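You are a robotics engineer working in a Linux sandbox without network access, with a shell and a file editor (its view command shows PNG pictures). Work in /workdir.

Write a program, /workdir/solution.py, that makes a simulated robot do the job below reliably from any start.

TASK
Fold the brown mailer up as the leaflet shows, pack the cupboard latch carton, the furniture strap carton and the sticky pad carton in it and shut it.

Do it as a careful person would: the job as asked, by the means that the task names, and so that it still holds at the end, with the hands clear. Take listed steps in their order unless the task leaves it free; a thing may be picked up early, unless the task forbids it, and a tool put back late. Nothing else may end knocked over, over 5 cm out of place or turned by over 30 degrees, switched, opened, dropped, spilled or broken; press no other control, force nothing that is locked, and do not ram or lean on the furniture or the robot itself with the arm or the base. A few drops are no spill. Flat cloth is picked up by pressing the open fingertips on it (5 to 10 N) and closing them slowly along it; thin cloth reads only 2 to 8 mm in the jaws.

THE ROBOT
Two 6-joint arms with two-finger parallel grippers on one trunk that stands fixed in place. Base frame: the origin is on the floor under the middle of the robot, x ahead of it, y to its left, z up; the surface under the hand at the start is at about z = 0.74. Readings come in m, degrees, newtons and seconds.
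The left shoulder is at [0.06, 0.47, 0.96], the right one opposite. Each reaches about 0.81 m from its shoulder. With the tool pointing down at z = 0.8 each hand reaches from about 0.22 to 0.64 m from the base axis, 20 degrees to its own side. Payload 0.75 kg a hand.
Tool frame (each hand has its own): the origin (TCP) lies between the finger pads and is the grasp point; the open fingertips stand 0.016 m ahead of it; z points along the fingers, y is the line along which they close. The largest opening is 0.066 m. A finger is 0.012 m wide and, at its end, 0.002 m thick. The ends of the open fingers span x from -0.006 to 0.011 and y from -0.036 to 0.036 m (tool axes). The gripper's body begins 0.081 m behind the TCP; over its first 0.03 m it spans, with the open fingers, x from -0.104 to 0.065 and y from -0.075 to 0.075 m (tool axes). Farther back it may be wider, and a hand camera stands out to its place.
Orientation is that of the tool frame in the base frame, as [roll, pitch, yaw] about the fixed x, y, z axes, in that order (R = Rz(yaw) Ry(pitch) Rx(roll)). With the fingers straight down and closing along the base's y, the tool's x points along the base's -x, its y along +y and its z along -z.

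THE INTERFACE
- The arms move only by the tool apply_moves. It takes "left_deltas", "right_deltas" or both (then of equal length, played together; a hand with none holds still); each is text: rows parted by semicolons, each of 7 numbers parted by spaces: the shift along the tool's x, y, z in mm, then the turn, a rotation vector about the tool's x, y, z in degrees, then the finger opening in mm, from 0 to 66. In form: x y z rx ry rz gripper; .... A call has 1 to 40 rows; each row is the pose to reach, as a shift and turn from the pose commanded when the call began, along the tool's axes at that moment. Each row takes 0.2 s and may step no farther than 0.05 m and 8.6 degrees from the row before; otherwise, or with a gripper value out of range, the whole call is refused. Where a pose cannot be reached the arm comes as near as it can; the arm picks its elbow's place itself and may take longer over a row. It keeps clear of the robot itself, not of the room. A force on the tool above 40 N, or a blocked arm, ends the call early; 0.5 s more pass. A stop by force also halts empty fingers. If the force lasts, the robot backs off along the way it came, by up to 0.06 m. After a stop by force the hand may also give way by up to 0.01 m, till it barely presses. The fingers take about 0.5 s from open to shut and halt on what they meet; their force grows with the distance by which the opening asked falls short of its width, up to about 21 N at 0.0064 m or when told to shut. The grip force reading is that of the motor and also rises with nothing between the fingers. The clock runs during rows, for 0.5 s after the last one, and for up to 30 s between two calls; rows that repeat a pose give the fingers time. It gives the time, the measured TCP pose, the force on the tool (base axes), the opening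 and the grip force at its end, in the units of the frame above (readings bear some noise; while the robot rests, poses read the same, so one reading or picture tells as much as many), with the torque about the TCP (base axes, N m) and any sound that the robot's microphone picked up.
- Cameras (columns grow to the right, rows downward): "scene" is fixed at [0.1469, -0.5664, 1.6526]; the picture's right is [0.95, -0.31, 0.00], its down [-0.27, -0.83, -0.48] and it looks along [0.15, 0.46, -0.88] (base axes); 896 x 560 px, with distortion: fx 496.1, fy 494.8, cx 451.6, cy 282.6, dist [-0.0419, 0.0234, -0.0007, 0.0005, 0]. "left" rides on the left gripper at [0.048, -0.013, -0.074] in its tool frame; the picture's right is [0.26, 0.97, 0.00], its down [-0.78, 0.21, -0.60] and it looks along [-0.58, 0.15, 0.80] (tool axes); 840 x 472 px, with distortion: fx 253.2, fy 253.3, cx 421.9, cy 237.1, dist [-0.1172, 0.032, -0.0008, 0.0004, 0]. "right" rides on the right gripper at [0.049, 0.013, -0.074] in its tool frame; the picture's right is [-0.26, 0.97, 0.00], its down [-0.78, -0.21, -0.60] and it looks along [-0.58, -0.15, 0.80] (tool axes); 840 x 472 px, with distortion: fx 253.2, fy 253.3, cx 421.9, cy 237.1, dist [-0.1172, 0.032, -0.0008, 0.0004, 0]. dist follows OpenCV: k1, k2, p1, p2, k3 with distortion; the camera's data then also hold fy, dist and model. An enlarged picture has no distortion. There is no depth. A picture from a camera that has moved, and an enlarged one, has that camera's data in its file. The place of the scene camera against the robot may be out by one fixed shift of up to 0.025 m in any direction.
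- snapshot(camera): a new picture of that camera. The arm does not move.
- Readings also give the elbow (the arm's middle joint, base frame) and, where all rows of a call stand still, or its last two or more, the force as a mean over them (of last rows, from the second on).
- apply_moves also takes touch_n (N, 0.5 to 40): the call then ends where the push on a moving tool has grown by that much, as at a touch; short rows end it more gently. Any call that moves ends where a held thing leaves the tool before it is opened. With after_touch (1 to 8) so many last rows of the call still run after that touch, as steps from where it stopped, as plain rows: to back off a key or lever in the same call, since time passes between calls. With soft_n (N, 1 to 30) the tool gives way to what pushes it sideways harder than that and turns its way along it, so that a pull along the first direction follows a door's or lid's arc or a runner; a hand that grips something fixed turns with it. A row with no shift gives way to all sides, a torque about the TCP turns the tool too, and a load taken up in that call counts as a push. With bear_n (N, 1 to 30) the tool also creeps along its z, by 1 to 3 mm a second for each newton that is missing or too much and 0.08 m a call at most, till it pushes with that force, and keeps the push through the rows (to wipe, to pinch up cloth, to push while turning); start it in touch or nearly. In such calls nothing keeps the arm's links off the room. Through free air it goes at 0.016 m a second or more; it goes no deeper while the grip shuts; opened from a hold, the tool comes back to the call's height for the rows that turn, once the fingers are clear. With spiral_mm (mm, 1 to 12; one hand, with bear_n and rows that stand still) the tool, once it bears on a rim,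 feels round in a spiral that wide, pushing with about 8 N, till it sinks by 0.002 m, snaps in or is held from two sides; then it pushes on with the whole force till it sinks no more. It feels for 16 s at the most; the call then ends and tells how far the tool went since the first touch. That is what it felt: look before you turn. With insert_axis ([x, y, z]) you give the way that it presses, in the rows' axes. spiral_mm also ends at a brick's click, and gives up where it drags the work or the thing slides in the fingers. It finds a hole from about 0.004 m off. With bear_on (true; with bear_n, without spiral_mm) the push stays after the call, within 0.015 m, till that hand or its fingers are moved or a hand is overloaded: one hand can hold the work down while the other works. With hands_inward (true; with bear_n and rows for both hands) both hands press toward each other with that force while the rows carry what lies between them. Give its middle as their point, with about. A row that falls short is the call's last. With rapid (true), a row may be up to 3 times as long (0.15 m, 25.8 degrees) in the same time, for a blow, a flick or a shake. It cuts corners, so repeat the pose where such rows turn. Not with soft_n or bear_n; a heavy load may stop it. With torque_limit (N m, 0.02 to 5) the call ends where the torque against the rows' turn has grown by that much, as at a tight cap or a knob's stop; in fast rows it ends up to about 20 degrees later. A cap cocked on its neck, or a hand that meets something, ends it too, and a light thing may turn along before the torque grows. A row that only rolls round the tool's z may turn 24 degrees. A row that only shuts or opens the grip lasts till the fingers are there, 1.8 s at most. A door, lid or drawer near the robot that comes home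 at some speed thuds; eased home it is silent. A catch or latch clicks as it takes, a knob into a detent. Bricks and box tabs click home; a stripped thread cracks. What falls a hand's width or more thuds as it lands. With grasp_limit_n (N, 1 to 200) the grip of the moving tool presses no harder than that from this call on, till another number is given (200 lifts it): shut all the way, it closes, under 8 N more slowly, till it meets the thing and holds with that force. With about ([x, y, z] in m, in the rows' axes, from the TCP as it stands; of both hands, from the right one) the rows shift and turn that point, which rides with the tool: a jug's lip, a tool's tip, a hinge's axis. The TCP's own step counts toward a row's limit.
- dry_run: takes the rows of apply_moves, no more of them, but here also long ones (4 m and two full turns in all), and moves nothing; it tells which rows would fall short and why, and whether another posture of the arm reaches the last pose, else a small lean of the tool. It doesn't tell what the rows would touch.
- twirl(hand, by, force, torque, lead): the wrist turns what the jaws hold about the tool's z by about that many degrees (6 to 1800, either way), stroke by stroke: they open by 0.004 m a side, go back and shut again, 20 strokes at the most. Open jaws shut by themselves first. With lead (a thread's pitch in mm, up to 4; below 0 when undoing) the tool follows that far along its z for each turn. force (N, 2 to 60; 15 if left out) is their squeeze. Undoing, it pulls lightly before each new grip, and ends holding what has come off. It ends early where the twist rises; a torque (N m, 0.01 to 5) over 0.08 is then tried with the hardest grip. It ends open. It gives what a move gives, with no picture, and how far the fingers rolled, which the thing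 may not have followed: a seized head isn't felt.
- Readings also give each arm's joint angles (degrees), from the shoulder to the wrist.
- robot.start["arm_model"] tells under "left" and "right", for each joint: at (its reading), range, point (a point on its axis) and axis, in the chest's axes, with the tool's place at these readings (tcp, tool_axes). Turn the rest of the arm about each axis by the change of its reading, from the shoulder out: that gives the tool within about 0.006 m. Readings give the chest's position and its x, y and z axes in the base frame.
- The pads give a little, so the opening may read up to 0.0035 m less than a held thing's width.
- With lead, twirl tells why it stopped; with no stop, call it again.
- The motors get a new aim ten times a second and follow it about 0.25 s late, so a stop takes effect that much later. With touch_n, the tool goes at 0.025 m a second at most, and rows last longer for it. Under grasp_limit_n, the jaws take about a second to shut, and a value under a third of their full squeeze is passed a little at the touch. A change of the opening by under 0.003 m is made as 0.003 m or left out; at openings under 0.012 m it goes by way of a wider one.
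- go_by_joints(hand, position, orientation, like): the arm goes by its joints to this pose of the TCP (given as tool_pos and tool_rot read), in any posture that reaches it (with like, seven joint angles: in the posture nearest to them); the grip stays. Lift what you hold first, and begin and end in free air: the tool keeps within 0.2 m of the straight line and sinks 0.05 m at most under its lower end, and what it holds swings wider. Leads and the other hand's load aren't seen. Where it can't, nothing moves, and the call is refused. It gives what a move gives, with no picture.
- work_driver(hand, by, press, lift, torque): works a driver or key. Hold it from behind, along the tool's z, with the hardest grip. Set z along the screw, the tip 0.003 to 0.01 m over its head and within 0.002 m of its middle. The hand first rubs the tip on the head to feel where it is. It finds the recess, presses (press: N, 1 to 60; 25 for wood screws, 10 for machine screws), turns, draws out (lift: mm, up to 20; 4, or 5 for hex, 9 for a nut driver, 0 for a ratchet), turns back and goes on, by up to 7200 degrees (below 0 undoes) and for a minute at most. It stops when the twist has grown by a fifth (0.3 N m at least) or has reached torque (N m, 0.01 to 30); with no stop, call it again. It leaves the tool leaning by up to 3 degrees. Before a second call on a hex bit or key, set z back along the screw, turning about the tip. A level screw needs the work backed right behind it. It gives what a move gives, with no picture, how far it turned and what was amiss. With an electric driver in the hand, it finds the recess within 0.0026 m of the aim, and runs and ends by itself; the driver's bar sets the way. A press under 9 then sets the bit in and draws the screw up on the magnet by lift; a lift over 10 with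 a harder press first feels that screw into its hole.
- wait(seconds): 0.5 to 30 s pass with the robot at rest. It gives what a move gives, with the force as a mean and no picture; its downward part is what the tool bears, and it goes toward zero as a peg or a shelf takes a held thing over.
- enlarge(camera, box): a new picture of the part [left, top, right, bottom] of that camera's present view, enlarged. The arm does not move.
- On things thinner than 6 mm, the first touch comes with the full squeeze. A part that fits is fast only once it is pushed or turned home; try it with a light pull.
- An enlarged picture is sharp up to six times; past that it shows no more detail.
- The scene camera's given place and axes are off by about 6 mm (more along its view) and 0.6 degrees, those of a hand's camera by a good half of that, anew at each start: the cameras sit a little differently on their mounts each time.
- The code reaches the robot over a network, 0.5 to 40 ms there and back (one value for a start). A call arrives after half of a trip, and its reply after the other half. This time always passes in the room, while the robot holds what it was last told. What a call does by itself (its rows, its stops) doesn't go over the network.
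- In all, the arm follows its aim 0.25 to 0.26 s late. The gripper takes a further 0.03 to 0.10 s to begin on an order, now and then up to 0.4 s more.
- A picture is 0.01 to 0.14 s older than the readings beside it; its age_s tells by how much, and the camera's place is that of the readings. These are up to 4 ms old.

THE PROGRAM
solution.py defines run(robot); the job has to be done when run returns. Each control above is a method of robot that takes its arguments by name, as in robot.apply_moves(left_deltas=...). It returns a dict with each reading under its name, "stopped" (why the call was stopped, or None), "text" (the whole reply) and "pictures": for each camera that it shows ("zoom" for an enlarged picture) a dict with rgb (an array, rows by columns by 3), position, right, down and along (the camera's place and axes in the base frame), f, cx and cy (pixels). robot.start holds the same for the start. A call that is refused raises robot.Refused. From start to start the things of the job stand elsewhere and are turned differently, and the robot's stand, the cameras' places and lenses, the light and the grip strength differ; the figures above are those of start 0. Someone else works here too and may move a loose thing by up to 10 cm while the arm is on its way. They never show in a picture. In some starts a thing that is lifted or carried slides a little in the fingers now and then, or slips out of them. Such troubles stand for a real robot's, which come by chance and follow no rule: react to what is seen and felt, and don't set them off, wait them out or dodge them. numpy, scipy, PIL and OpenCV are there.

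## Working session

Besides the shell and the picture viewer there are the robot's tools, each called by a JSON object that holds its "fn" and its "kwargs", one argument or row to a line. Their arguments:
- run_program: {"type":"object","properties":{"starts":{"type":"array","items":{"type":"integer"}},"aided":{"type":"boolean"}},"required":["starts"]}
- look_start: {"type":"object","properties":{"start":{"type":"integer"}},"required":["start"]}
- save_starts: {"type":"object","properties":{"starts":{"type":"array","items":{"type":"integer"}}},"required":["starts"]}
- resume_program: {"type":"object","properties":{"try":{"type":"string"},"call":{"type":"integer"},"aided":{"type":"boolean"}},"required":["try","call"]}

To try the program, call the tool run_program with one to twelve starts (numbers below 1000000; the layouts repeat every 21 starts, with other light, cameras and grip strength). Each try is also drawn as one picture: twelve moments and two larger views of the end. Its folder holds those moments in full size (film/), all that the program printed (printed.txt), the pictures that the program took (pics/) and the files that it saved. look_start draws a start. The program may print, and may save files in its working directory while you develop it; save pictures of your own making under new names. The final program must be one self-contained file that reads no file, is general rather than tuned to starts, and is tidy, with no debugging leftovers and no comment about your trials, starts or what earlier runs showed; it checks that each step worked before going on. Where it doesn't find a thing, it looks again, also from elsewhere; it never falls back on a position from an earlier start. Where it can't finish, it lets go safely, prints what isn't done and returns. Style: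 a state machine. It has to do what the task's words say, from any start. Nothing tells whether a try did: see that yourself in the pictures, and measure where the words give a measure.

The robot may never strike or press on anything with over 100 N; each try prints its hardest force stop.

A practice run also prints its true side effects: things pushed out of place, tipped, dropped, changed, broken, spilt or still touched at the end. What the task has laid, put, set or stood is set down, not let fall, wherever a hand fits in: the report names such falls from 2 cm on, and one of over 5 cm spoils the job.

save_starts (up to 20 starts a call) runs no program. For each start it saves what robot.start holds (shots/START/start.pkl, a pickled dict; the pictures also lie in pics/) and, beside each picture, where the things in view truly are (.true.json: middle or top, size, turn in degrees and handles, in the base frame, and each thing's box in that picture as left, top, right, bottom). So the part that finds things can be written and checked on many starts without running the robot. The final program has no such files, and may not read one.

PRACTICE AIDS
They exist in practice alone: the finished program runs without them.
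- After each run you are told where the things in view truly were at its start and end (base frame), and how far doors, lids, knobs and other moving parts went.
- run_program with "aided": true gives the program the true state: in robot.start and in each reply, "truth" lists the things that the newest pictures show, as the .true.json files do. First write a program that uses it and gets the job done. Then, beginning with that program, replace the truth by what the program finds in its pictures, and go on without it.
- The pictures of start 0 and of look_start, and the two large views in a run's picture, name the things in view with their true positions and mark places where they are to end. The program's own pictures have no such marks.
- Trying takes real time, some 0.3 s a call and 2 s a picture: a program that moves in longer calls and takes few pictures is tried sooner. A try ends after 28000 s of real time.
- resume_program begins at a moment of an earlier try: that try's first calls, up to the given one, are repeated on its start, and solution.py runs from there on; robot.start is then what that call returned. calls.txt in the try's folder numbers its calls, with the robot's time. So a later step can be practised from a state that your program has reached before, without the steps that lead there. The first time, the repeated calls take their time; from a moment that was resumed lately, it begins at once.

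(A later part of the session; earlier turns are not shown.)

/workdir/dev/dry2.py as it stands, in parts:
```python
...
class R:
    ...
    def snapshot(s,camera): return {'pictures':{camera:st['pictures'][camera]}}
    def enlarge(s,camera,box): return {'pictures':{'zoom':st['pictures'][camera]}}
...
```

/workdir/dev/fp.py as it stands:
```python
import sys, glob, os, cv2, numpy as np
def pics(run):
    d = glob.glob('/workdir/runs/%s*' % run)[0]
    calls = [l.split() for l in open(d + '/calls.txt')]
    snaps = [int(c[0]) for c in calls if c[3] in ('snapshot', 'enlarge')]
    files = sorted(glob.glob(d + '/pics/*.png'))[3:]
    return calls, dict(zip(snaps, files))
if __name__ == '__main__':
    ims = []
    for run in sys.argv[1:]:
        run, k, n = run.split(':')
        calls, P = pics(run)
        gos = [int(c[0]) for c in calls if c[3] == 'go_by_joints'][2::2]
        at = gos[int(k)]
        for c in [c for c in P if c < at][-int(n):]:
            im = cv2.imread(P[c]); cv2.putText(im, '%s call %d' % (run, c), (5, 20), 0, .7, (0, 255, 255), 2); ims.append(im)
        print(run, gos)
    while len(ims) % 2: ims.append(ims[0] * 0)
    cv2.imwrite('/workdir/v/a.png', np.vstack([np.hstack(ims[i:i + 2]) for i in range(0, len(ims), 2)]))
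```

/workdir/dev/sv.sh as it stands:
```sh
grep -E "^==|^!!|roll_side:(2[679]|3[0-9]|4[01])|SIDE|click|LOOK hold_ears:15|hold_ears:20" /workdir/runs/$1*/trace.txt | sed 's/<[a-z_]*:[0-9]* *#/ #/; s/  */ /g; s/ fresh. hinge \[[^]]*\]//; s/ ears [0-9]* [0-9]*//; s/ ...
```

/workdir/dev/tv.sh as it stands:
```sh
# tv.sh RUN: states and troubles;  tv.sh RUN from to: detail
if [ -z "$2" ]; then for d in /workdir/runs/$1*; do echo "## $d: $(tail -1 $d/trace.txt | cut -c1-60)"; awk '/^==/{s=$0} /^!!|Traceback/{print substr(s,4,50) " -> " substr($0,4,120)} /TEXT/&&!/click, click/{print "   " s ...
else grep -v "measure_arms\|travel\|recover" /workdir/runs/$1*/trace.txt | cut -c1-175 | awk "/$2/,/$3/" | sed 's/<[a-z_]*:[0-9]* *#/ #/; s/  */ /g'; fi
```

View /workdir/v/a.png

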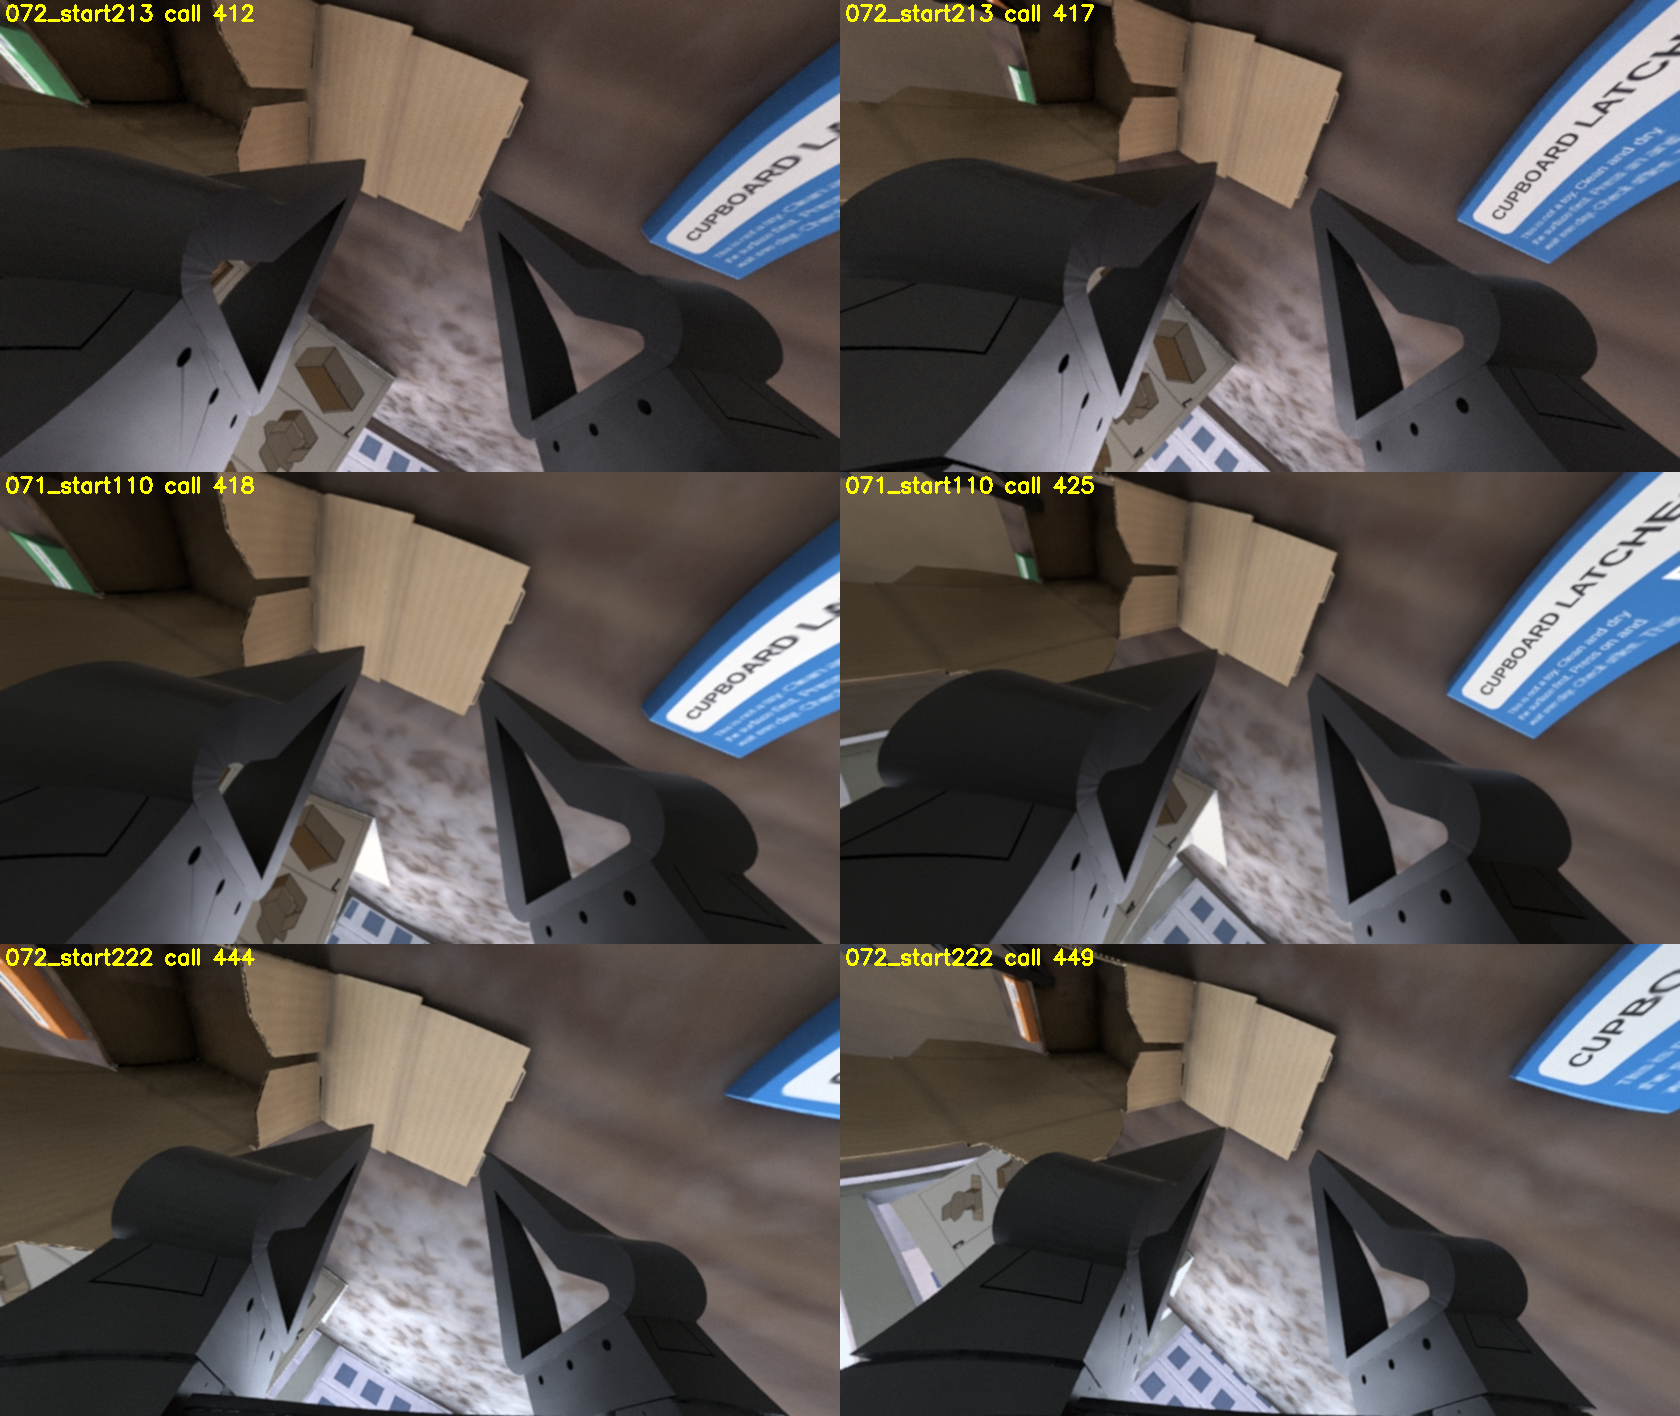

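```bash
cd /workdir/dev; cat > probe.py <<'E'
def run(robot):
    T = {}
    for r in (robot.start, robot.snapshot(camera="left"), robot.snapshot(camera="right"), robot.snapshot(camera="scene")):
        for t in r.get("truth") or []:
            T[t["name"].replace("brown mailer ", "")] = t
    print({k: t.get("now") for k, t in T.items() if "now" in t})
    print(T.get("brown mailer"))
E
cp probe.py ../solution.py
```

```text
(no output)
```

{"fn": "resume_program", "kwargs": {
  "try": "072_start213",
  "call": 412,
  "aided": true
}}

```text
start 213: the program ran to its end; ended at 627 s after 3 calls; force stops 0; side effects: mailer right side is still touched; mailer right inner is still touched; picture: runs/074_start213/film.png
truly, at the start (base frame, m): brown mailer middle [0.341, -0.025, 0.741], turned -116.0 degrees; cupboard latch carton middle [0.358, 0.362, 0.748], turned 123.0 degrees; brown mailer inside top [0.345, -0.027, 0.743], turned -116.0 degrees; furniture strap carton middle [0.34, -0.331, 0.748], turned -56.0 degrees; sticky pad carton middle [0.497, -0.289, 0.748], turned -96.0 degrees; brown mailer right lid wing middle [0.455, -0.201, 0.741], turned to 0.0 degrees (shut 90.0, open 0.0); brown mailer right back ear middle [0.371, -0.168, 0.741], turned to 0.0 degrees (shut 90.0, open 0.0); brown mailer left front ear middle [0.312, 0.118, 0.741], turned to -0.0 degrees (shut 90.0, open 0.0); brown mailer left outer wall middle [0.398, 0.09, 0.741], turned to -0.0 degrees (shut 90.0, open 0.0); brown mailer right inner wall middle [0.251, -0.207, 0.741], turned to 0.0 degrees (shut 90.0, open 0.0); brown mailer right wall top middle [0.268, -0.174, 0.741], turned to 0.0 degrees (shut 90.0, open 0.0); brown mailer left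 wall top middle [0.415, 0.124, 0.741], turned to 0.0 degrees (shut 90.0, open 0.0); brown mailer right outer wall middle [0.284, -0.14, 0.741], turned to -0.0 degrees (shut 90.0, open 0.0); brown mailer left inner wall middle [0.431, 0.157, 0.741], turned to 0.0 degrees (shut 90.0, open 0.0); brown mailer lid middle [0.503, -0.105, 0.741], turned to -0.0 degrees (shut 90.0, open 0.0); brown mailer front wall middle [0.26, 0.015, 0.741], turned to 0.0 degrees (shut 90.0, open 0.0)
truly, at the end (base frame, m): brown mailer middle [0.402, -0.003, 0.743], turned -91.0 degrees; cupboard latch carton middle [0.354, 0.359, 0.748], turned 180.0 degrees; brown mailer inside top [0.406, -0.003, 0.744], turned -91.0 degrees; furniture strap carton middle [0.334, -0.361, 0.748], turned -1.0 degrees; sticky pad carton middle [0.497, -0.361, 0.748], turned 180.0 degrees; brown mailer right wall top middle [0.4, -0.094, 0.811], turned to 88.5 degrees (shut 90.0, open 0.0); brown mailer right front ear middle [0.368, -0.093, 0.775], turned to 89.5 degrees (shut 90.0, open 0.0); brown mailer right inner wall middle [0.4, -0.091, 0.777], turned to 91.9 degrees (shut 90.0, open 0.0); brown mailer right outer wall middle [0.4, -0.097, 0.776], turned to 89.6 degrees (shut 90.0, open 0.0); brown mailer right back ear middle [0.433, -0.094, 0.776], turned to 89.5 degrees (shut 90.0, open 0.0); brown mailer left inner wall middle [0.405, 0.2, 0.749], turned to -0.3 degrees (shut 90.0, open 0.0); brown mailer front wall middle [0.344, -0.003, 0.777], turned to 88.2 degrees (shut 90.0, open 0.0); brown mailer left wall top middle [0.404, 0.162, 0.748], turned to -0.7 degrees (shut 90.0, open 0.0); brown mailer right lid wing middle [0.463, -0.113, 0.865], turned to 0.0 degrees (shut 90.0,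 open 0.0); brown mailer back wall middle [0.459, -0.005, 0.777], turned to 87.7 degrees (shut 90.0, open 0.0); brown mailer left outer wall middle [0.404, 0.125, 0.746], turned to 2.5 degrees (shut 90.0, open 0.0)
truly, parts that move: brown mailer right lid wing turns from 90 (shut) to 0 (open) degrees: 0 at the start, 0 to 0 on the way, 0 at the end; brown mailer right back ear turns from 90 (shut) to 0 (open) degrees: 0 at the start, -13.9 to 172 on the way, 89.5 at the end; brown mailer left front ear turns from 90 (shut) to 0 (open) degrees: -0 at the start, -52.4 to 172 on the way, 90.5 at the end; brown mailer left outer wall turns from 90 (shut) to 0 (open) degrees: -0 at the start, -0.9 to 18.2 on the way, 2.5 at the end; brown mailer right inner wall turns from 90 (shut) to 0 (open) degrees: 0 at the start, 0 to 110.8 on the way, 91.9 at the end; brown mailer right wall top turns from 90 (shut) to 0 (open) degrees: 0 at the start, -0.2 to 100.4 on the way, 88.5 at the end; brown mailer left wall top turns from 90 (shut) to 0 (open) degrees: 0 at the start, -0.7 to 10.5 on the way, -0.7 at the end; brown mailer right outer wall turns from 90 (shut) to 0 (open) degrees: -0 at the start, -3.7 to 90.4 on the way, 89.6 at the end
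{'right wall top': 88.5, 'right front ear': 89.5, 'right inner wall': 91.9, 'right outer wall': 89.6, 'right back ear': 89.5, 'left inner wall': -0.3, 'front wall': 88.2, 'left wall top': -0.7, 'right lid wing': 0.0, 'back wall': 87.7, 'left outer wall': 2.5}
{'name': 'brown mailer', 'centre': [0.402, -0.003, 0.743], 'size': [0.186, 0.113, 0.003], 'yaw': -91.0, 'tilt': 1, 'foot_top_z': [0.74, 0.745]}
```

```bash
cd /workdir/dev; cp final_v1.py ../solution.py; cat ../runs/072_start226/printed.txt; python3 - <<'E'
from fp import *
calls, P = pics('072_start226')
gos = [int(c[0]) for c in calls if c[3] == 'go_by_joints']; print(gos, len(calls))
print(' '.join('%s:%s' % (c[0], c[3][0] + ('%.1f' % (float(c[1]) - float(p[1])) if c[3][0] == 'a' else os.path.basename(P[int(c[0])])[4] if int(c[0]) in P else '')) for p, c in zip(calls[305:], calls[306:420])))
E
sh tv.sh 073_start226 "== fold the right side" "== fold the left side"
```

```text
fold the right side: the tabs of the right side have not clicked
fold the right side: the back wall stands at 78 degrees
fold the right side: the back wall stands at 79 degrees
fold the right side: the back wall stands at 79 degrees
fold the right side: the back wall stands at 77 degrees
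not done: fold the right side; fold the left side; fold the tuck flap; fold the left wing; fold the right wing; pack the cupboard latch carton; pack the furniture strap carton; pack the sticky pad carton; shut the lid
[1, 2, 374, 377, 399, 402, 424, 427, 448, 451, 471, 474] 474
307:a4.5 308:a2.3 309:a0.9 310:w 311:sl 312:sr 313:a2.5 314:a0.7 315:a0.7 316:a2.1 317:a2.7 318:a1.1 319:w 320:sl 321:sr 322:a2.0 323:a3.1 324:w 325:sl 326:sr 327:a1.2 328:a0.7 329:a1.8 330:a1.5 331:a1.1 332:a1.1 333:a1.1 334:a1.3 335:a1.1 336:a1.1 337:a1.9 338:w 339:sr 340:a1.4 341:a0.8 342:a5.3 343:a2.5 344:w 345:sr 346:a1.3 347:a2.9 348:a2.1 349:a1.4 350:a2.4 351:a2.9 352:a2.3 353:a0.7 354:a2.6 355:a1.1 356:a1.9 357:a2.5 358:a2.6 359:a1.1 360:a1.9 361:a2.4 362:a2.5 363:a1.2 364:a2.3 365:a2.1 366:a2.7 367:a2.5 368:a3.8 369:a3.9 370:a2.9 371:a6.7 372:a2.0 373:a1.3 374:g 375:a1.9 376:a1.3 377:g 378:w 379:sl 380:sr 381:a10.1 382:w 383:sl 384:sr 385:a2.4 386:a0.7 387:a0.7 388:a0.8 389:a0.7 390:a2.1 391:a2.1 392:a1.1 393:a1.1 394:w 395:sl 396:sr 397:a3.9 398:a1.3 399:g 400:a3.3 401:a6.6 402:g 403:w 404:sl 405:sr 406:a10.1 407:w 408:sl 409:sr 410:a2.4 411:a0.7 412:a0.8 413:a0.7 414:a0.7 415:a2.1 416:a2.6 417:a1.2 418:a1.1 419:w 420:sl
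== fold the right side ck07_297.pkl t439 real467
 hold_ears:4 #298 l tip [ -1.3 88.7 124.3] err [-1.3 0.7 -3.7] F [-4 4 0] w65.8
 LOOK hold_ears:5<side:11 p82 [390.3 -6.8] 3.0 494/546 494/546 | dB -2.7 0.2 0.0 z0 t0 fw=72(73) bw=70(70) lfe=92(90) lbe=89(90) (1s)
 press_ears:10 #302 l tip [39.3 91.9 78.5] err [ 2.2 1.4 -0.3] F [0 0 2] w0.0
 press_ears:12 #307 l tip [33.8 87.9 68.6] err [-3.3 -2.7 -0.2] F [-2 0 11] w0.0
 press_ears:15 #308 l tip [28.3 93.1 68.4] err [11.7 2.5 9.4] F [ 7 -3 7] w0.0
 hold_ears:9 #309 l tip [29.1 92.7 98.8] err [ 0.8 -0.4 0.4] F [ 1 0 -4] w0.0
 hold_ears:10 #310 l tip [ -0.6 86.8 128.3] err [-0.4 -1.9 0.3] F [ 5 -5 -2] w65.8
 LOOK hold_ears:11<side:11 p84 [390.9 -7. ] 3.3 517/560 517/560 | dB -3.1 1.0 -0.7 z0 t0 fw=72(73) bw=74(73) lfe=92(90) lbe=86(89) (1s)
 press_ears:10 #314 l tip [-1.2 89.3 80.1] err [-0.3 -1.2 2.3] F [ 0 -1 2] w65.8
 press_ears:12 #317 l tip [-1.1 89.4 68.3] err [-0.2 -1.1 0.5] F [-2 0 16] w64.8
 press_ears:15 #318 l tip [-0.3 90.3 60.7] err [-0.3 -0.3 1.7] F [-2 0 18] w33.9
 bear_down:2 #319 l tip [-0.2 90.1 60.4] err [-0.3 -0.4 1.3] F [ 1 0 25] w32.9
 LOOK hold_ears:15<side:11 p86 [391.5 -6.7] 3.4 394/506 394/509 | dB -2.5 1.3 -0.6 z0 t0 fw=89(89) bw=84(86) lfe=89(89) lbe=88(88) (1s)
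 lift_edge:2 #323 r tip [ -2. -218.4 50.4] err [ 1. -1.6 0.4] F [-3 -2 1] w50.2
 LOOK lift_edge:3<raise_side:11 p88 [391.4 -6.3] 3.2 160/213 160/213 | dB -2.6 1.7 -0.8 z0 t0 (0s)
 lift_edge:12 #327 r tip [ -3.5 -215.8 13.5] err [-0.5 0.3 -0. ] F [1 0 2] w50.2
 lift_edge:14 #328 r tip [ -3.8 -216. 3. ] err [-0.8 0. -0.4] F [-2 -2 13] w50.2
 lift_edge:15 #329 r tip [ -2.6 -209.6 3.5] err [0.4 0.5 0. ] F [-4 -8 7] w51.4
 lift_edge:17 #330 r tip [ -3.3 -208.7 16.3] err [-0.3 0.6 -1.6] F [ 5 -4 -3] w51.6
 lift_edge:17 #331 r tip [ -3.4 -205.8 30.5] err [-0.4 0.9 -0.5] F [ 4 -4 -3] w51.5
 lift_edge:17 #332 r tip [ -3.4 -201.8 42.4] err [-0.4 0.4 -0.9] F [ 5 -3 -1] w51.3
 lift_edge:17 #333 r tip [ -3.4 -196.2 53.4] err [-0.4 -0.2 -1.3] F [ 5 -3 0] w51.2
 lift_edge:17 #334 r tip [ -3.3 -189.5 62.5] err [-0.3 -1.2 -2.3] F [ 4 -3 0] w50.9
 lift_edge:17 #335 r tip [ -3.5 -181.2 70.8] err [-0.5 -1.8 -2.4] F [ 4 -1 0] w50.6
 lift_edge:18 #336 r tip [ -1.9 -212.9 80.9] err [ 1.1 0.7 -0.2] F [ 5 3 -2] w50.2
 LOOK lift_edge:20<raise_side:11 p89 [392. -7.] 3.2 183/231 183/231 | dB -2.0 0.0 0.2 z1 t0 rwt=8(1) riw=7(15) (0s)
 raise_side:13 #339 r tip [ -1.4 -231.5 23.2] err [ 1.6 0.8 -0.5] F [1 0 2] w39.6
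 raise_side:15 #341 r tip [ -3.5 -143.2 119.9] err [-0.5 -2.1 -1.3] F [ 1 -1 -4] w39.8
 raise_side:16 #342 r tip [ -1.8 -250.8 103.9] err [ 1.2 -0.8 -1.1] F [2 0 2] w39.6
 LOOK raise_side:18<side:16 p90 [392. -8.6] 3.3 203/336 203/336 | dB -2.0 -1.6 0.3 z1 t0 rwt=9(3) riw=11(16) (0s)
 roll_side:22 #345 r tip [ -2. -253.2 75.7] err [ 1. -1.4 -0.7] F [ 0 -1 2] w0.0
 roll_side:23 #346 r tip [ -1.9 -163. 62. ] err [ 1.1 -3. -0. ] F [ 0 -2 -3] w0.0
 roll_side:25 #347 r tip [ -1.9 -98.9 75.1] err [ 1.1 -2.1 -0.3] F [-4 -5 3] w23.6
 roll_side:26 #348 r tip [ -2.2 -87.1 70.4] err [ 0.8 -0.4 -0.5] F [ -4 -10 6] w23.4
 roll_side:27 #349 r tip [ -6.3 -83.6 52.3] err [-3.3 3.2 -1.6] F [-1 -1 16] w25.2
 roll_side:29 #350 r tip [ -6.5 -76.7 21.3] err [-3.5 1.5 0.1] F [-4 -5 2] w46.7
 TEXT stopped in row 8 (right hand): the held thing left the tool; the commanded pose is now the measured one
 roll_side:31 #352 r tip [ -3.8 -88.3 23.2] err [-0.8 -0.8 2.2] F [ 1 0 -4] w16.8
 TEXT heard: click, click
 roll_side:32 #353 r tip [ -3.5 -86.8 18. ] err [-0.5 3.2 3. ] F [2 3 7] w10.0
 roll_side:35 #354 r tip [ -2.9 -80.4 25.3] err [0.1 2.8 7.2] F [-4 -6 2] w29.7
 roll_side:38 #355 r tip [ -4.1 -84.7 96.3] err [-1.1 1.3 6.3] F [ 0 0 -4] w35.7
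 roll_side:39 #356 r tip [ -3. -75.3 89.8] err [-0. 3.7 7.8] F [-4 -2 2] w0.0
 roll_side:40 #357 r tip [ -3.4 -77.3 68.9] err [-0.4 1.7 0.9] F [-3 0 20] w0.0
 roll_side:41 #358 r tip [ -1.7 -149.4 123.8] err [1.3 0.6 3.8] F [ 6 3 -3] w0.0
 release:6 #360 l tip [ 1.5 112.6 146.8] err [ 2.9 -3.3 9.7] F [ 3 -3 -2] w35.2
 LOOK side:24 p92 [394.4 -4.2] 1.8 414/684 416/684 | dB -2.6 1.8 -0.2 z0 t0 (0s)
== fold the left side ck08_364.pkl t553 real582
```

```bash
cd /workdir/dev; cat > probe.py <<'E'
import cv2, numpy as np
def run(robot):
    T = {}; ims = []
    s = robot.snapshot(camera="scene"); p = s["pictures"]["scene"]
    for r in (robot.start, robot.snapshot(camera="left"), robot.snapshot(camera="right"), s):
        for t in r.get("truth") or []:
            T[t["name"].replace("brown mailer ", "")] = t
        if r is not robot.start and r is not s: ims.append(np.asarray(list(r["pictures"].values())[0]["rgb"]))
    d = np.array([.395, 0, .79]) - p["position"]; z = d @ p["along"]
    c = np.array([p["cx"] + p["f"] * (d @ p["right"]) / z, p["cy"] + p["f"] * (d @ p["down"]) / z])
    z = np.asarray(robot.enlarge(camera="scene", box=[int(x) for x in (c[0] - 110, c[1] - 62, c[0] + 110, c[1] + 62)])["pictures"]["zoom"]["rgb"])
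    z = cv2.resize(z, (840, 472))
    cv2.imwrite("/workdir/v/p.png", np.vstack([np.hstack(ims), np.hstack([z, z * 0])])[:, :, ::-1])
    print({k: t.get("now") for k, t in T.items() if "now" in t})
    print(T.get("brown mailer"))
    print({k: v for k, v in robot.start.items() if k.endswith(("tool_pos", "force", "width"))})
E
cp probe.py ../solution.py
```

```text
(no output)
```

{"fn": "resume_program", "kwargs": {
  "try": "072_start226",
  "call": 352,
  "aided": true
}}

```text
start 226: the program ran to its end; ended at 524 s after 4 calls; force stops 0; side effects: mailer left front ear is still touched; mailer left back ear is still touched; mailer right side is still touched; mailer right inner is still touched; mailer left dust is still touched; picture: runs/075_start226/film.png
truly, at the start (base frame, m): brown mailer middle [0.314, -0.088, 0.741], turned -116.0 degrees; cupboard latch carton middle [0.433, 0.357, 0.748], turned 84.0 degrees; brown mailer inside top [0.318, -0.09, 0.743], turned -116.0 degrees; furniture strap carton middle [0.442, -0.423, 0.748], turned -180.0 degrees; sticky pad carton middle [0.514, -0.292, 0.75], turned -17.0 degrees; brown mailer left wall top middle [0.386, 0.061, 0.741], turned to 0.0 degrees (shut 90.0, open 0.0); brown mailer left outer wall middle [0.37, 0.027, 0.741], turned to -0.0 degrees (shut 90.0, open 0.0); brown mailer left front ear middle [0.283, 0.054, 0.741], turned to -0.0 degrees (shut 90.0, open 0.0); brown mailer left inner wall middle [0.402, 0.095, 0.741], turned to 0.0 degrees (shut 90.0, open 0.0); brown mailer right back ear middle [0.345, -0.231, 0.741], turned to 0.0 degrees (shut 90.0, open 0.0); brown mailer right lid wing middle [0.43, -0.264, 0.741], turned to 0.0 degrees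 (shut 90.0, open 0.0); brown mailer left back ear middle [0.445, -0.024, 0.741], turned to 0.0 degrees (shut 90.0, open 0.0); brown mailer right wall top middle [0.242, -0.238, 0.741], turned to 0.0 degrees (shut 90.0, open 0.0); brown mailer right inner wall middle [0.226, -0.271, 0.741], turned to 0.0 degrees (shut 90.0, open 0.0); brown mailer right outer wall middle [0.258, -0.204, 0.741], turned to -0.0 degrees (shut 90.0, open 0.0); brown mailer front wall middle [0.232, -0.049, 0.741], turned to 0.0 degrees (shut 90.0, open 0.0)
truly, at the end (base frame, m): brown mailer middle [0.391, -0.005, 0.741], turned -91.0 degrees; cupboard latch carton middle [0.427, 0.359, 0.748], turned 0.0 degrees; brown mailer inside top [0.395, -0.005, 0.743], turned -91.0 degrees; furniture strap carton middle [0.442, -0.423, 0.748], turned -180.0 degrees; sticky pad carton middle [0.353, -0.359, 0.748], turned 0.0 degrees; brown mailer right inner wall middle [0.39, -0.088, 0.779], turned to 102.0 degrees (shut 90.0, open 0.0); brown mailer right outer wall middle [0.39, -0.098, 0.776], turned to 89.6 degrees (shut 90.0, open 0.0); brown mailer right front ear middle [0.358, -0.094, 0.775], turned to 90.0 degrees (shut 90.0, open 0.0); brown mailer right wall top middle [0.39, -0.095, 0.812], turned to 71.8 degrees (shut 90.0, open 0.0); brown mailer left back ear middle [0.425, 0.084, 0.775], turned to 91.6 degrees (shut 90.0, open 0.0); brown mailer left front ear middle [0.362, 0.085, 0.775], turned to 91.3 degrees (shut 90.0, open 0.0); brown mailer left outer wall middle [0.394, 0.123, 0.742], turned to 0.3 degrees (shut 90.0, open 0.0); brown mailer left lid wing middle [0.464, 0.101, 0.864], turned to -8.2 degrees (shut 90.0, open 0.0); brown mailer front wall middle [0.335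, -0.004, 0.776], turned to 89.8 degrees (shut 90.0, open 0.0); brown mailer left wall top middle [0.395, 0.161, 0.742], turned to -0.1 degrees (shut 90.0, open 0.0); brown mailer back wall middle [0.448, -0.006, 0.776], turned to 89.2 degrees (shut 90.0, open 0.0)
truly, parts that move: brown mailer left wall top turns from 90 (shut) to 0 (open) degrees: 0 at the start, -0.1 to 0 on the way, -0.1 at the end; brown mailer left outer wall turns from 90 (shut) to 0 (open) degrees: -0 at the start, -0 to 1.2 on the way, 0.3 at the end; brown mailer left front ear turns from 90 (shut) to 0 (open) degrees: -0 at the start, -51.8 to 172 on the way, 91.3 at the end; brown mailer left inner wall turns from 90 (shut) to 0 (open) degrees: 0 at the start, 0 to 0.1 on the way, 0.1 at the end; brown mailer right back ear turns from 90 (shut) to 0 (open) degrees: 0 at the start, -11.5 to 172 on the way, 89.9 at the end; brown mailer right lid wing turns from 90 (shut) to 0 (open) degrees: 0 at the start, 0 to 0 on the way, 0 at the end; brown mailer left back ear turns from 90 (shut) to 0 (open) degrees: 0 at the start, -62.3 to 172 on the way, 91.6 at the end; brown mailer right wall top turns from 90 (shut) to 0 (open) degrees: 0 at the start, -0.2 to 99.8 on the way, 71.8 at the end
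{'right inner wall': 102.0, 'right outer wall': 89.6, 'right front ear': 90.0, 'right wall top': 71.8, 'right back ear': 89.9, 'left back ear': 91.6, 'left front ear': 91.3, 'left outer wall': 0.3, 'left lid wing': -8.3, 'front wall': 89.8, 'left wall top': -0.1, 'back wall': 89.2}
{'name': 'brown mailer', 'centre': [0.391, -0.005, 0.741], 'size': [0.186, 0.113, 0.003], 'yaw': -91.0, 'tilt': 0, 'foot_top_z': [0.74, 0.743]}
{'left_tool_pos': [0.3967, 0.0949, 0.818], 'left_wrist_force': [-3.0, 1.9, 4.8], 'left_gripper_width': 0.0289, 'left_gripper_force': 0.0, 'right_tool_pos': [0.3784, -0.0762, 0.7815], 'right_wrist_force': [-0.3, -1.9, 0.7], 'right_gripper_width': 0.0166, 'right_gripper_force': 2.7}
```

View /workdir/v/p.png

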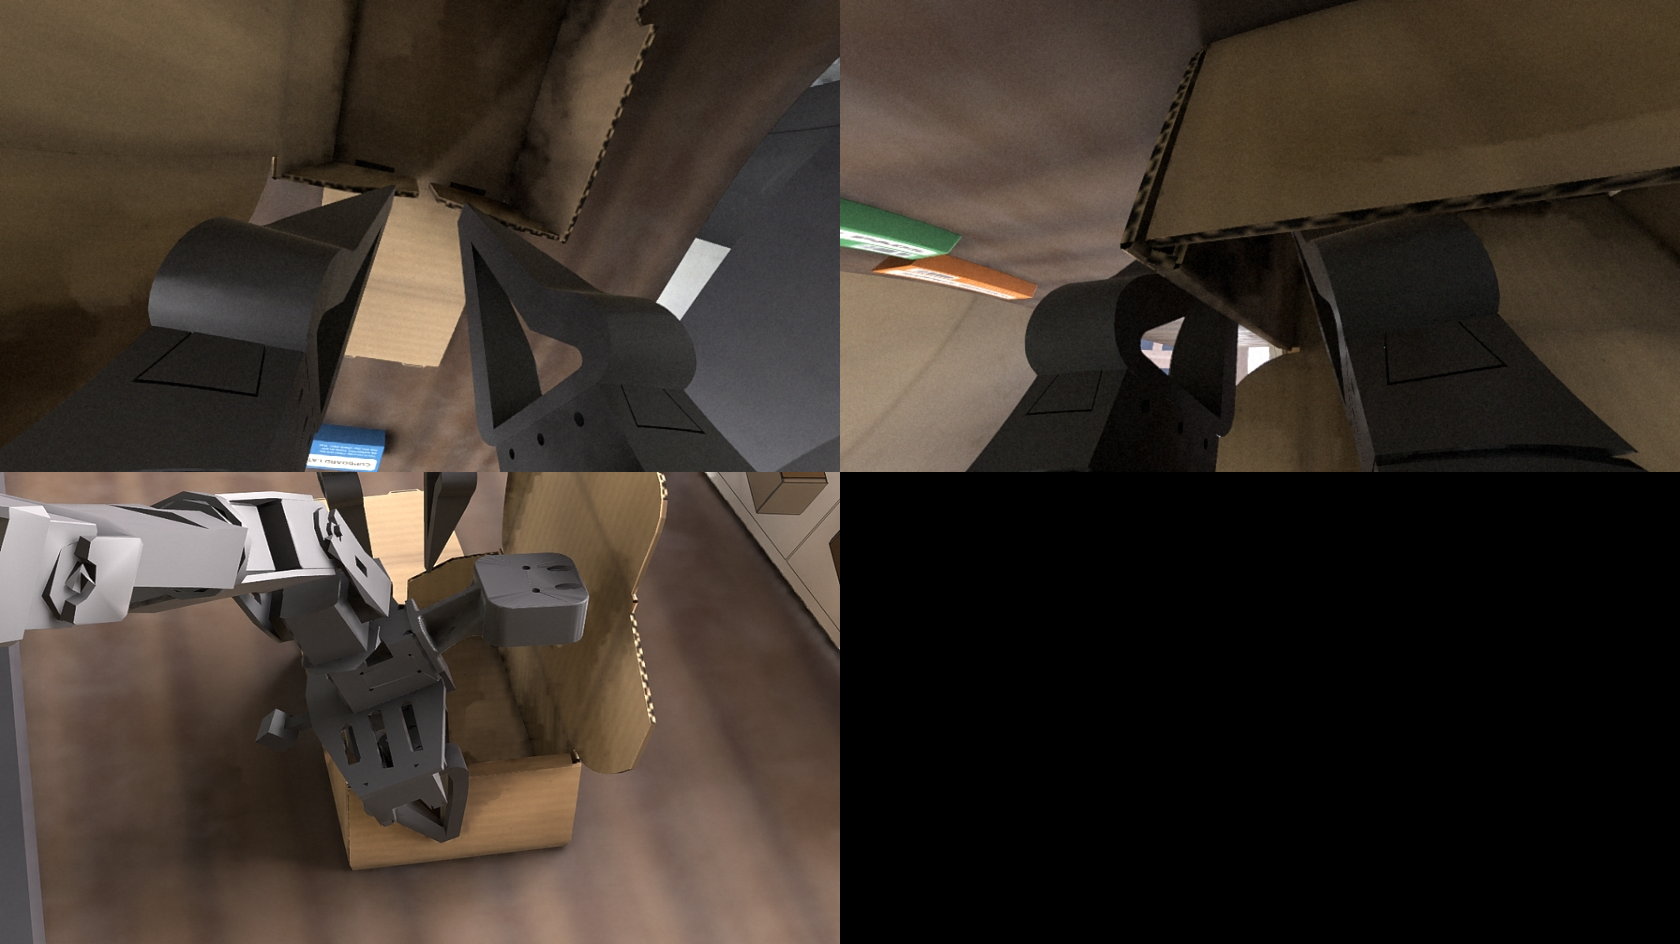

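```bash
cp /workdir/dev/final_v1.py /workdir/solution.py
```

```text
(no output)
```

```bash
cd /workdir/runs; grep -l "SIDE" */trace.txt | tr '\n' ' '; echo; for f in $(grep -l "SIDE" */trace.txt | tail -3); do echo "# $f"; grep -A1 "roll_side:\(2[6-9]\|3\|4\)" $f | grep -v "^--" | sed 's/<[a-z_]*:[0-9]* *#/ #/; s/  */ /g' | paste - - | cut -c1-200 | head -14; done; echo; grep -c . /dev/null; for d in 06[6-9]* 070* 073*; do awk -v d=$d '/^== fold the (right|left) side/{s=$4; n=0} /roll_side:3[12]/&&/roll_side:32/{n++} /heard: click/{printf "%s:%s:%d ", substr(d,10), substr(s,1,1), n+1} /tabs of/{printf "%s:%s:FAIL ", substr(d,10), substr(s,1,1)}' $d/trace.txt; done
```

```text
062_start5/trace.txt 063_start5/trace.txt 064_start5/trace.txt 066_start12/trace.txt 068_start3/trace.txt 
# 064_start5/trace.txt
 roll_side:26 #392 l tip [-2. 84. 76.8] err [ 1. -2.8 3.9] F [-5 11 5] w24.1	 [f12] SIDE [90.4 35.4 14.8] fresh3 hinge [88.9 75.8] edge [ 38.2 117.5] ears 92 92 walls 91 88
 roll_side:27 #395 l tip [-5.1 83.4 52.2] err [-2.1 -3.3 -1.7] F [-1 4 18] w25.6	 [f14] SIDE [90.4 99.9 33. ] fresh3 hinge [86.2 69.1] edge [38.4 24. ] ears 92 92 walls 91 88
 roll_side:29 #398 l tip [-4.5 72.6 28.3] err [-1.5 -3.5 0.4] F [-3 3 4] w42.9	 [f16] SIDE [90.3 98.8 42.8] fresh3 hinge [86.3 69.2] edge [45.8 17.5] ears 90 92 walls 91 88
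 roll_side:30 #401 l tip [-3.8 84. 26.6] err [-0.8 -3. 1.9] F [ 4 -6 0] w18.0	 [f18] SIDE [89.1 81.8 86.3] fresh3 hinge [87.8 71.4] edge [73.2 7.3] ears 90 89 walls 91 88
 roll_side:31 #404 l tip [-3.9 83.9 21.4] err [-0.9 -6.1 6.4] F [ 0 -2 12] w19.3	 [f20] SIDE [89.1 81.3 87.1] fresh3 hinge [87.8 71.4] edge [73.6 7.3] ears 90 89 walls 91 88
 roll_side:34 #407 l tip [-3.5 88.9 18.7] err [-0.5 -1.1 3.7] F [-7 8 19] w8.9	 [f22] SIDE [ 90.3 79.9 100.4] fresh3 hinge [86.3 71.5] edge [87. 5.8] ears 90 90 walls 91 88
 roll_side:35 #410 l tip [-5.7 85.2 87.7] err [-2.7 -0.8 -2.3] F [ 0 0 -4] w35.7	 [f24] SIDE [89.7 80.1 99.2] fresh3 hinge [87.1 71.5] edge [85.9 5.8] ears 90 90 walls 91 88
 roll_side:37 #413 l tip [-4. 78.2 82.5] err [-1. -0.8 0.5] F [-4 1 1] w0.0	 roll_side:38 #414 l tip [-4.5 78.1 68.9] err [-1.5 -0.9 0.9] F [-2 -1 25] w0.0
 [f26] SIDE [89.7 94.9 85.5] fresh3 hinge [87. 69.8] edge [87.1 4.1] ears 90 90 walls 91 88	 roll_side:39 #417 l tip [ -2. 150.1 119.2] err [ 1. 0.1 -0.8] F [ 5 -2 -3] w0.0
 [f28] SIDE [89.6 94.8 85.5] fresh3 hinge [87.1 69.8] edge [87. 4.1] ears 90 90 walls 91 89	
# 066_start12/trace.txt
 roll_side:26 #299 r tip [ -0.8 -85.5 72. ] err [2.2 1.3 1. ] F [-4 -9 4] w24.0	 [f12] SIDE [90.4 33.2 27.5] fresh3 hinge [-89.2 76. ] edge [-31.6 107.7] ears 91 92 walls 88 87
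 roll_side:27 #303 r tip [ -4. -82.6 52.2] err [-1. 4.2 -1.7] F [ 1 -2 16] w25.4	 [f14] SIDE [89.4 98.7 35.1] fresh3 hinge [-87.4 69.3] edge [-39.5 24.4] ears 90 91 walls 88 87
 roll_side:29 #306 r tip [ -5. -74.4 21.8] err [-2. 3.8 0.6] F [-3 -3 3] w45.1	 [f16] SIDE [89. 98.1 53. ] fresh3 hinge [-87.9 69.4] edge [-55.1 12.5] ears 89 90 walls 88 87
 roll_side:31 #310 r tip [ -4.7 -83.5 23.6] err [-1.7 4. 2.7] F [ 2 3 -3] w16.3	 [f18] SIDE [ 89.6 72.2 101.2] fresh3 hinge [-87.4 72.4] edge [-79.4 7.2] ears 90 90 walls 88 87
 roll_side:32 #313 r tip [ -4.9 -84.2 19.8] err [-1.9 5.8 4.8] F [-1 1 9] w16.5	 [f20] SIDE [ 89.5 72.3 101.3] fresh3 hinge [-87.5 72.4] edge [-79.6 7.2] ears 90 90 walls 88 87
 roll_side:34 #316 r tip [ -4.7 -86.5 19.2] err [-1.7 3.5 4.2] F [-2 -1 15] w9.1	 [f22] SIDE [ 90.3 70. 110.1] fresh3 hinge [-86.6 72.6] edge [-87.1 6.9] ears 90 90 walls 88 87
 roll_side:35 #319 r tip [ -1.5 -78.5 25.1] err [1.5 4.6 6.9] F [-4 -4 2] w29.6	 [f24] SIDE [ 89.9 69.4 109.3] fresh3 hinge [-87.2 72.7] edge [-85.6 7. ] ears 90 90 walls 88 87
 roll_side:31 #322 r tip [ -1.8 -85. 27.7] err [1.2 2.5 6.8] F [ 3 5 -2] w17.0	 [f26] SIDE [ 89.9 69.4 109.3] fresh3 hinge [-87.2 72.7] edge [-85.6 7. ] ears 90 90 walls 88 87
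 roll_side:32 #325 r tip [ -2. -86.6 19.9] err [1. 3.4 4.9] F [0 1 8] w9.9	 [f28] SIDE [ 90. 80.1 100.2] fresh3 hinge [-86.7 71.5] edge [-87. 5.8] ears 90 90 walls 88 87
 roll_side:35 #328 r tip [ -0.9 -78.5 26.4] err [2.1 4.6 8.2] F [-3 -4 2] w30.2	 [f30] SIDE [89.7 80. 99.3] fresh3 hinge [-87.1 71.5] edge [-85.9 5.8] ears 90 90 walls 88 87
 roll_side:38 #331 r tip [ -1.1 -84.5 98. ] err [1.9 1.5 8. ] F [ 0 1 -2] w36.3	 [f32] SIDE [89.7 80. 99.3] fresh3 hinge [-87.1 71.5] edge [-85.9 5.8] ears 90 90 walls 88 87
 roll_side:39 #334 r tip [ -0.7 -74.1 91.3] err [2.3 4.9 9.3] F [-4 -2 2] w0.0	 roll_side:40 #335 r tip [ -1.6 -76.5 68.8] err [1.4 2.5 0.8] F [-1 3 19] w0.0
 roll_side:41 #336 r tip [ -1. -149. 123.5] err [2. 1. 3.5] F [ 4 2 -3] w0.0	 travel:10 #337 r tip [ -41.3 -231.5 168.3] err [1. 0.2 3.3] F [-3 -1 -1] w65.8
 roll_side:26 #378 l tip [ 0.5 90.6 70.9] err [ 3.5 3.8 -0.1] F [-3 10 5] w23.4	 [f44] SIDE [90.4 35.5 7.3] fresh3 hinge [88.9 75.8] edge [ 44. 123.7] ears 90 90 walls 88 88
# 068_start3/trace.txt
 roll_side:26 #364 l tip [-0.4 86. 71.5] err [ 2.6 -0.8 0.5] F [-5 9 5] w24.3	 [f12] SIDE [90.4 51.2 10.1] fresh3 hinge [87.6 74.5] edge [ 29.7 105.7] ears 91 90 walls 88 88
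 roll_side:27 #367 l tip [-2.7 85.1 50.9] err [ 0.3 -1.6 -3. ] F [-1 4 16] w26.2	 [f14] SIDE [ 90.4 100.6 33.5] fresh3 hinge [86.2 69. ] edge [39.4 23. ] ears 90 90 walls 88 88
 roll_side:29 #370 l tip [ 0.6 74.3 24. ] err [ 3.6 -3.9 2.8] F [-3 4 3] w46.7	 [f16] SIDE [90.3 99.5 46.2] fresh3 hinge [86.3 69.1] edge [49.6 14.7] ears 90 90 walls 88 88
 roll_side:31 #374 l tip [ 2.8 86.2 24. ] err [ 5.8 -1.4 3.1] F [ 3 -5 -1] w16.5	 [f18] SIDE [ 90.3 71.4 101.4] fresh3 hinge [86.6 72.4] edge [78.7 7.2] ears 90 90 walls 88 88
 roll_side:32 #377 l tip [ 1.2 87. 16.9] err [ 4.2 -3. 1.9] F [ 1 -2 10] w16.2	 [f20] SIDE [ 89.7 71.4 102.7] fresh3 hinge [87.3 72.5] edge [80.2 7.2] ears 90 90 walls 88 88
 roll_side:34 #380 l tip [-0.1 89.7 13.2] err [ 2.9 -0.3 -1.8] F [ 1 1 11] w9.5	 [f22] SIDE [ 90.4 75.8 104.5] fresh3 hinge [86.3 71.9] edge [87.1 6.2] ears 90 90 walls 88 88
 roll_side:35 #383 l tip [ 0.9 83.6 18. ] err [ 3.9 0.5 -0.2] F [-3 4 0] w30.0	 [f24] SIDE [ 89.7 78.8 100.5] fresh3 hinge [87.1 71.7] edge [86. 6.] ears 90 90 walls 88 88
 roll_side:31 #386 l tip [ 1.5 87.6 20.6] err [ 4.5 0. -0.4] F [ 4 -7 -4] w17.3	 [f26] SIDE [89.7 80.1 99.2] fresh3 hinge [87.1 71.5] edge [85.9 5.8] ears 90 90 walls 89 88
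 roll_side:32 #389 l tip [ 0.8 89.3 14.5] err [ 3.8 -0.7 -0.5] F [ 2 -2 7] w10.0	 [f28] SIDE [90.3 80.9 99.4] fresh3 hinge [86.3 71.3] edge [87. 5.6] ears 90 90 walls 89 88
 roll_side:35 #392 l tip [ 1.4 83.3 18.2] err [ 4.4 0.2 -0. ] F [-3 4 0] w30.2	 [f30] SIDE [89.7 81. 98.3] fresh3 hinge [87.1 71.4] edge [85.9 5.7] ears 90 90 walls 89 88
 roll_side:38 #395 l tip [ 1.7 86.9 90.4] err [4.7 0.9 0.4] F [ 1 -1 -3] w36.2	 [f32] SIDE [89.7 81. 98.3] fresh3 hinge [87.1 71.4] edge [85.9 5.7] ears 90 90 walls 89 88
 roll_side:39 #398 l tip [-0.2 78.7 82.2] err [ 2.8 -0.3 0.2] F [-4 3 2] w0.0	 roll_side:40 #399 l tip [-1.4 79.1 68.8] err [1.6 0.1 0.8] F [ 1 -4 20] w0.0
 roll_side:41 #400 l tip [ -1.9 151.8 119.4] err [ 1.1 1.8 -0.6] F [ 4 -1 -2] w0.0	 travel:10 #401 l tip [-14.5 234.3 166.6] err [-0.6 -0.8 1.6] F [-4 2 0] w65.9

0
12:r:2 12:l:2 21:r:3 21:l:2 23:r:1 23:l:2 26:r:1 26:l:2 3:r:1 3:l:FAIL 3:l:1 9:r:2 9:l:2 3:l:2 37:r:2 37:l:3 43:r:2 43:l:2 46:r:1 46:l:2 49:r:2 49:l:2 56:r:2 56:l:2 44:r:2 44:l:2 48:r:1 48:l:2 52:r:3 52:l:2 54:r:FAIL 54:r:1 54:l:2 57:r:FAIL 57:r:2 57:l:2 59:r:2 59:l:2 110:r:3 110:l:2 116:r:2 116:l:2 210:r:2 210:l:2 213:r:2 213:l:2 222:r:2 222:l:1 226:r:1 226:l:1 
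```

```bash
cp /workdir/dev/probe.py /workdir/solution.py
```

```text
(no output)
```

{"fn": "resume_program", "kwargs": {
  "try": "072_start226",
  "call": 390,
  "aided": true
}}

```text
start 226: the program ran to its end; ended at 599 s after 4 calls; force stops 0; side effects: mailer left back ear is still touched; mailer left dust is still touched; picture: runs/076_start226/film.png
truly, at the start (base frame, m): brown mailer middle [0.314, -0.088, 0.741], turned -116.0 degrees; cupboard latch carton middle [0.433, 0.357, 0.748], turned 84.0 degrees; brown mailer inside top [0.318, -0.09, 0.743], turned -116.0 degrees; furniture strap carton middle [0.442, -0.423, 0.748], turned -180.0 degrees; sticky pad carton middle [0.514, -0.292, 0.75], turned -17.0 degrees; brown mailer left wall top middle [0.386, 0.061, 0.741], turned to 0.0 degrees (shut 90.0, open 0.0); brown mailer left outer wall middle [0.37, 0.027, 0.741], turned to -0.0 degrees (shut 90.0, open 0.0); brown mailer left front ear middle [0.283, 0.054, 0.741], turned to -0.0 degrees (shut 90.0, open 0.0); brown mailer left inner wall middle [0.402, 0.095, 0.741], turned to 0.0 degrees (shut 90.0, open 0.0); brown mailer right back ear middle [0.345, -0.231, 0.741], turned to 0.0 degrees (shut 90.0, open 0.0); brown mailer right lid wing middle [0.43, -0.264, 0.741], turned to 0.0 degrees (shut 90.0, open 0.0); brown mailer left back ear middle [0.445, -0.024, 0.741], turned to 0.0 degrees (shut 90.0, open 0.0); brown mailer right wall top middle [0.242, -0.238, 0.741], turned to 0.0 degrees (shut 90.0, open 0.0); brown mailer right inner wall middle [0.226, -0.271, 0.741], turned to 0.0 degrees (shut 90.0, open 0.0); brown mailer right outer wall middle [0.258, -0.204, 0.741], turned to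 -0.0 degrees (shut 90.0, open 0.0); brown mailer front wall middle [0.232, -0.049, 0.741], turned to 0.0 degrees (shut 90.0, open 0.0)
truly, at the end (base frame, m): brown mailer middle [0.392, -0.005, 0.748], turned -91.0 degrees; cupboard latch carton middle [0.427, 0.359, 0.748], turned 0.0 degrees; brown mailer inside top [0.396, -0.005, 0.749], turned -91.0 degrees; furniture strap carton middle [0.442, -0.423, 0.748], turned -180.0 degrees; sticky pad carton middle [0.353, -0.359, 0.748], turned 0.0 degrees; brown mailer left back ear middle [0.432, 0.086, 0.779], turned to 90.6 degrees (shut 90.0, open 0.0); brown mailer left front ear middle [0.364, 0.087, 0.779], turned to 90.9 degrees (shut 90.0, open 0.0); brown mailer left lid wing middle [0.476, 0.106, 0.862], turned to -2.7 degrees (shut 90.0, open 0.0); brown mailer left outer wall middle [0.395, 0.123, 0.745], turned to 3.1 degrees (shut 90.0, open 0.0); brown mailer left wall top middle [0.396, 0.161, 0.745], turned to -0.1 degrees (shut 90.0, open 0.0); brown mailer back wall middle [0.455, -0.005, 0.779], turned to 82.3 degrees (shut 90.0, open 0.0); brown mailer lid middle [0.473, -0.001, 0.867], turned to -1.1 degrees (shut 90.0, open 0.0); brown mailer left inner wall middle [0.396, 0.198, 0.746], turned to 0.1 degrees (shut 90.0, open 0.0); brown mailer front wall middle [0.337, -0.002, 0.785], turned to 89.3 degrees (shut 90.0, open 0.0); brown mailer right lid wing middle [0.47, -0.109, 0.871], turned to 0.0 degrees (shut 90.0, open 0.0); brown mailer tuck flap middle [0.49, 0.001, 0.951], turned to 0.0 degrees (shut 90.0, open 0.0)
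truly, parts that move: brown mailer left wall top turns from 90 (shut) to 0 (open) degrees: 0 at the start, -0.1 to 0 on the way, -0.1 at the end; brown mailer left outer wall turns from 90 (shut) to 0 (open) degrees: -0 at the start, -0 to 3.1 on the way, 3.1 at the end; brown mailer left front ear turns from 90 (shut) to 0 (open) degrees: -0 at the start, -0 to 94 on the way, 90.9 at the end; brown mailer left inner wall turns from 90 (shut) to 0 (open) degrees: 0 at the start, 0 to 0.1 on the way, 0.1 at the end; brown mailer right back ear turns from 90 (shut) to 0 (open) degrees: 0 at the start, 0 to 0 on the way, 0 at the end; brown mailer right lid wing turns from 90 (shut) to 0 (open) degrees: 0 at the start, 0 to 0 on the way, 0 at the end; brown mailer left back ear turns from 90 (shut) to 0 (open) degrees: 0 at the start, 0 to 94.8 on the way, 90.6 at the end; brown mailer right wall top turns from 90 (shut) to 0 (open) degrees: 0 at the start, 0 to 71.9 on the way, 69.5 at the end
{'left back ear': 90.6, 'left front ear': 90.9, 'left lid wing': -2.7, 'left outer wall': 3.1, 'left wall top': -0.1, 'back wall': 82.3, 'lid': -1.1, 'left inner wall': 0.1, 'front wall': 89.3, 'right lid wing': 0.0, 'tuck flap': 0.0}
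{'name': 'brown mailer', 'centre': [0.392, -0.005, 0.748], 'size': [0.186, 0.113, 0.003], 'yaw': -91.0, 'tilt': 4, 'foot_top_z': [0.74, 0.756]}
{'left_tool_pos': [0.4127, 0.1002, 0.8272], 'left_wrist_force': [4.0, 2.3, 18.6], 'left_gripper_width': 0.0416, 'left_gripper_force': 0.0, 'right_tool_pos': [0.374, -0.2442, 0.9139], 'right_wrist_force': [0.1, -0.8, 1.8], 'right_gripper_width': 0.066, 'right_gripper_force': 0.1}
```

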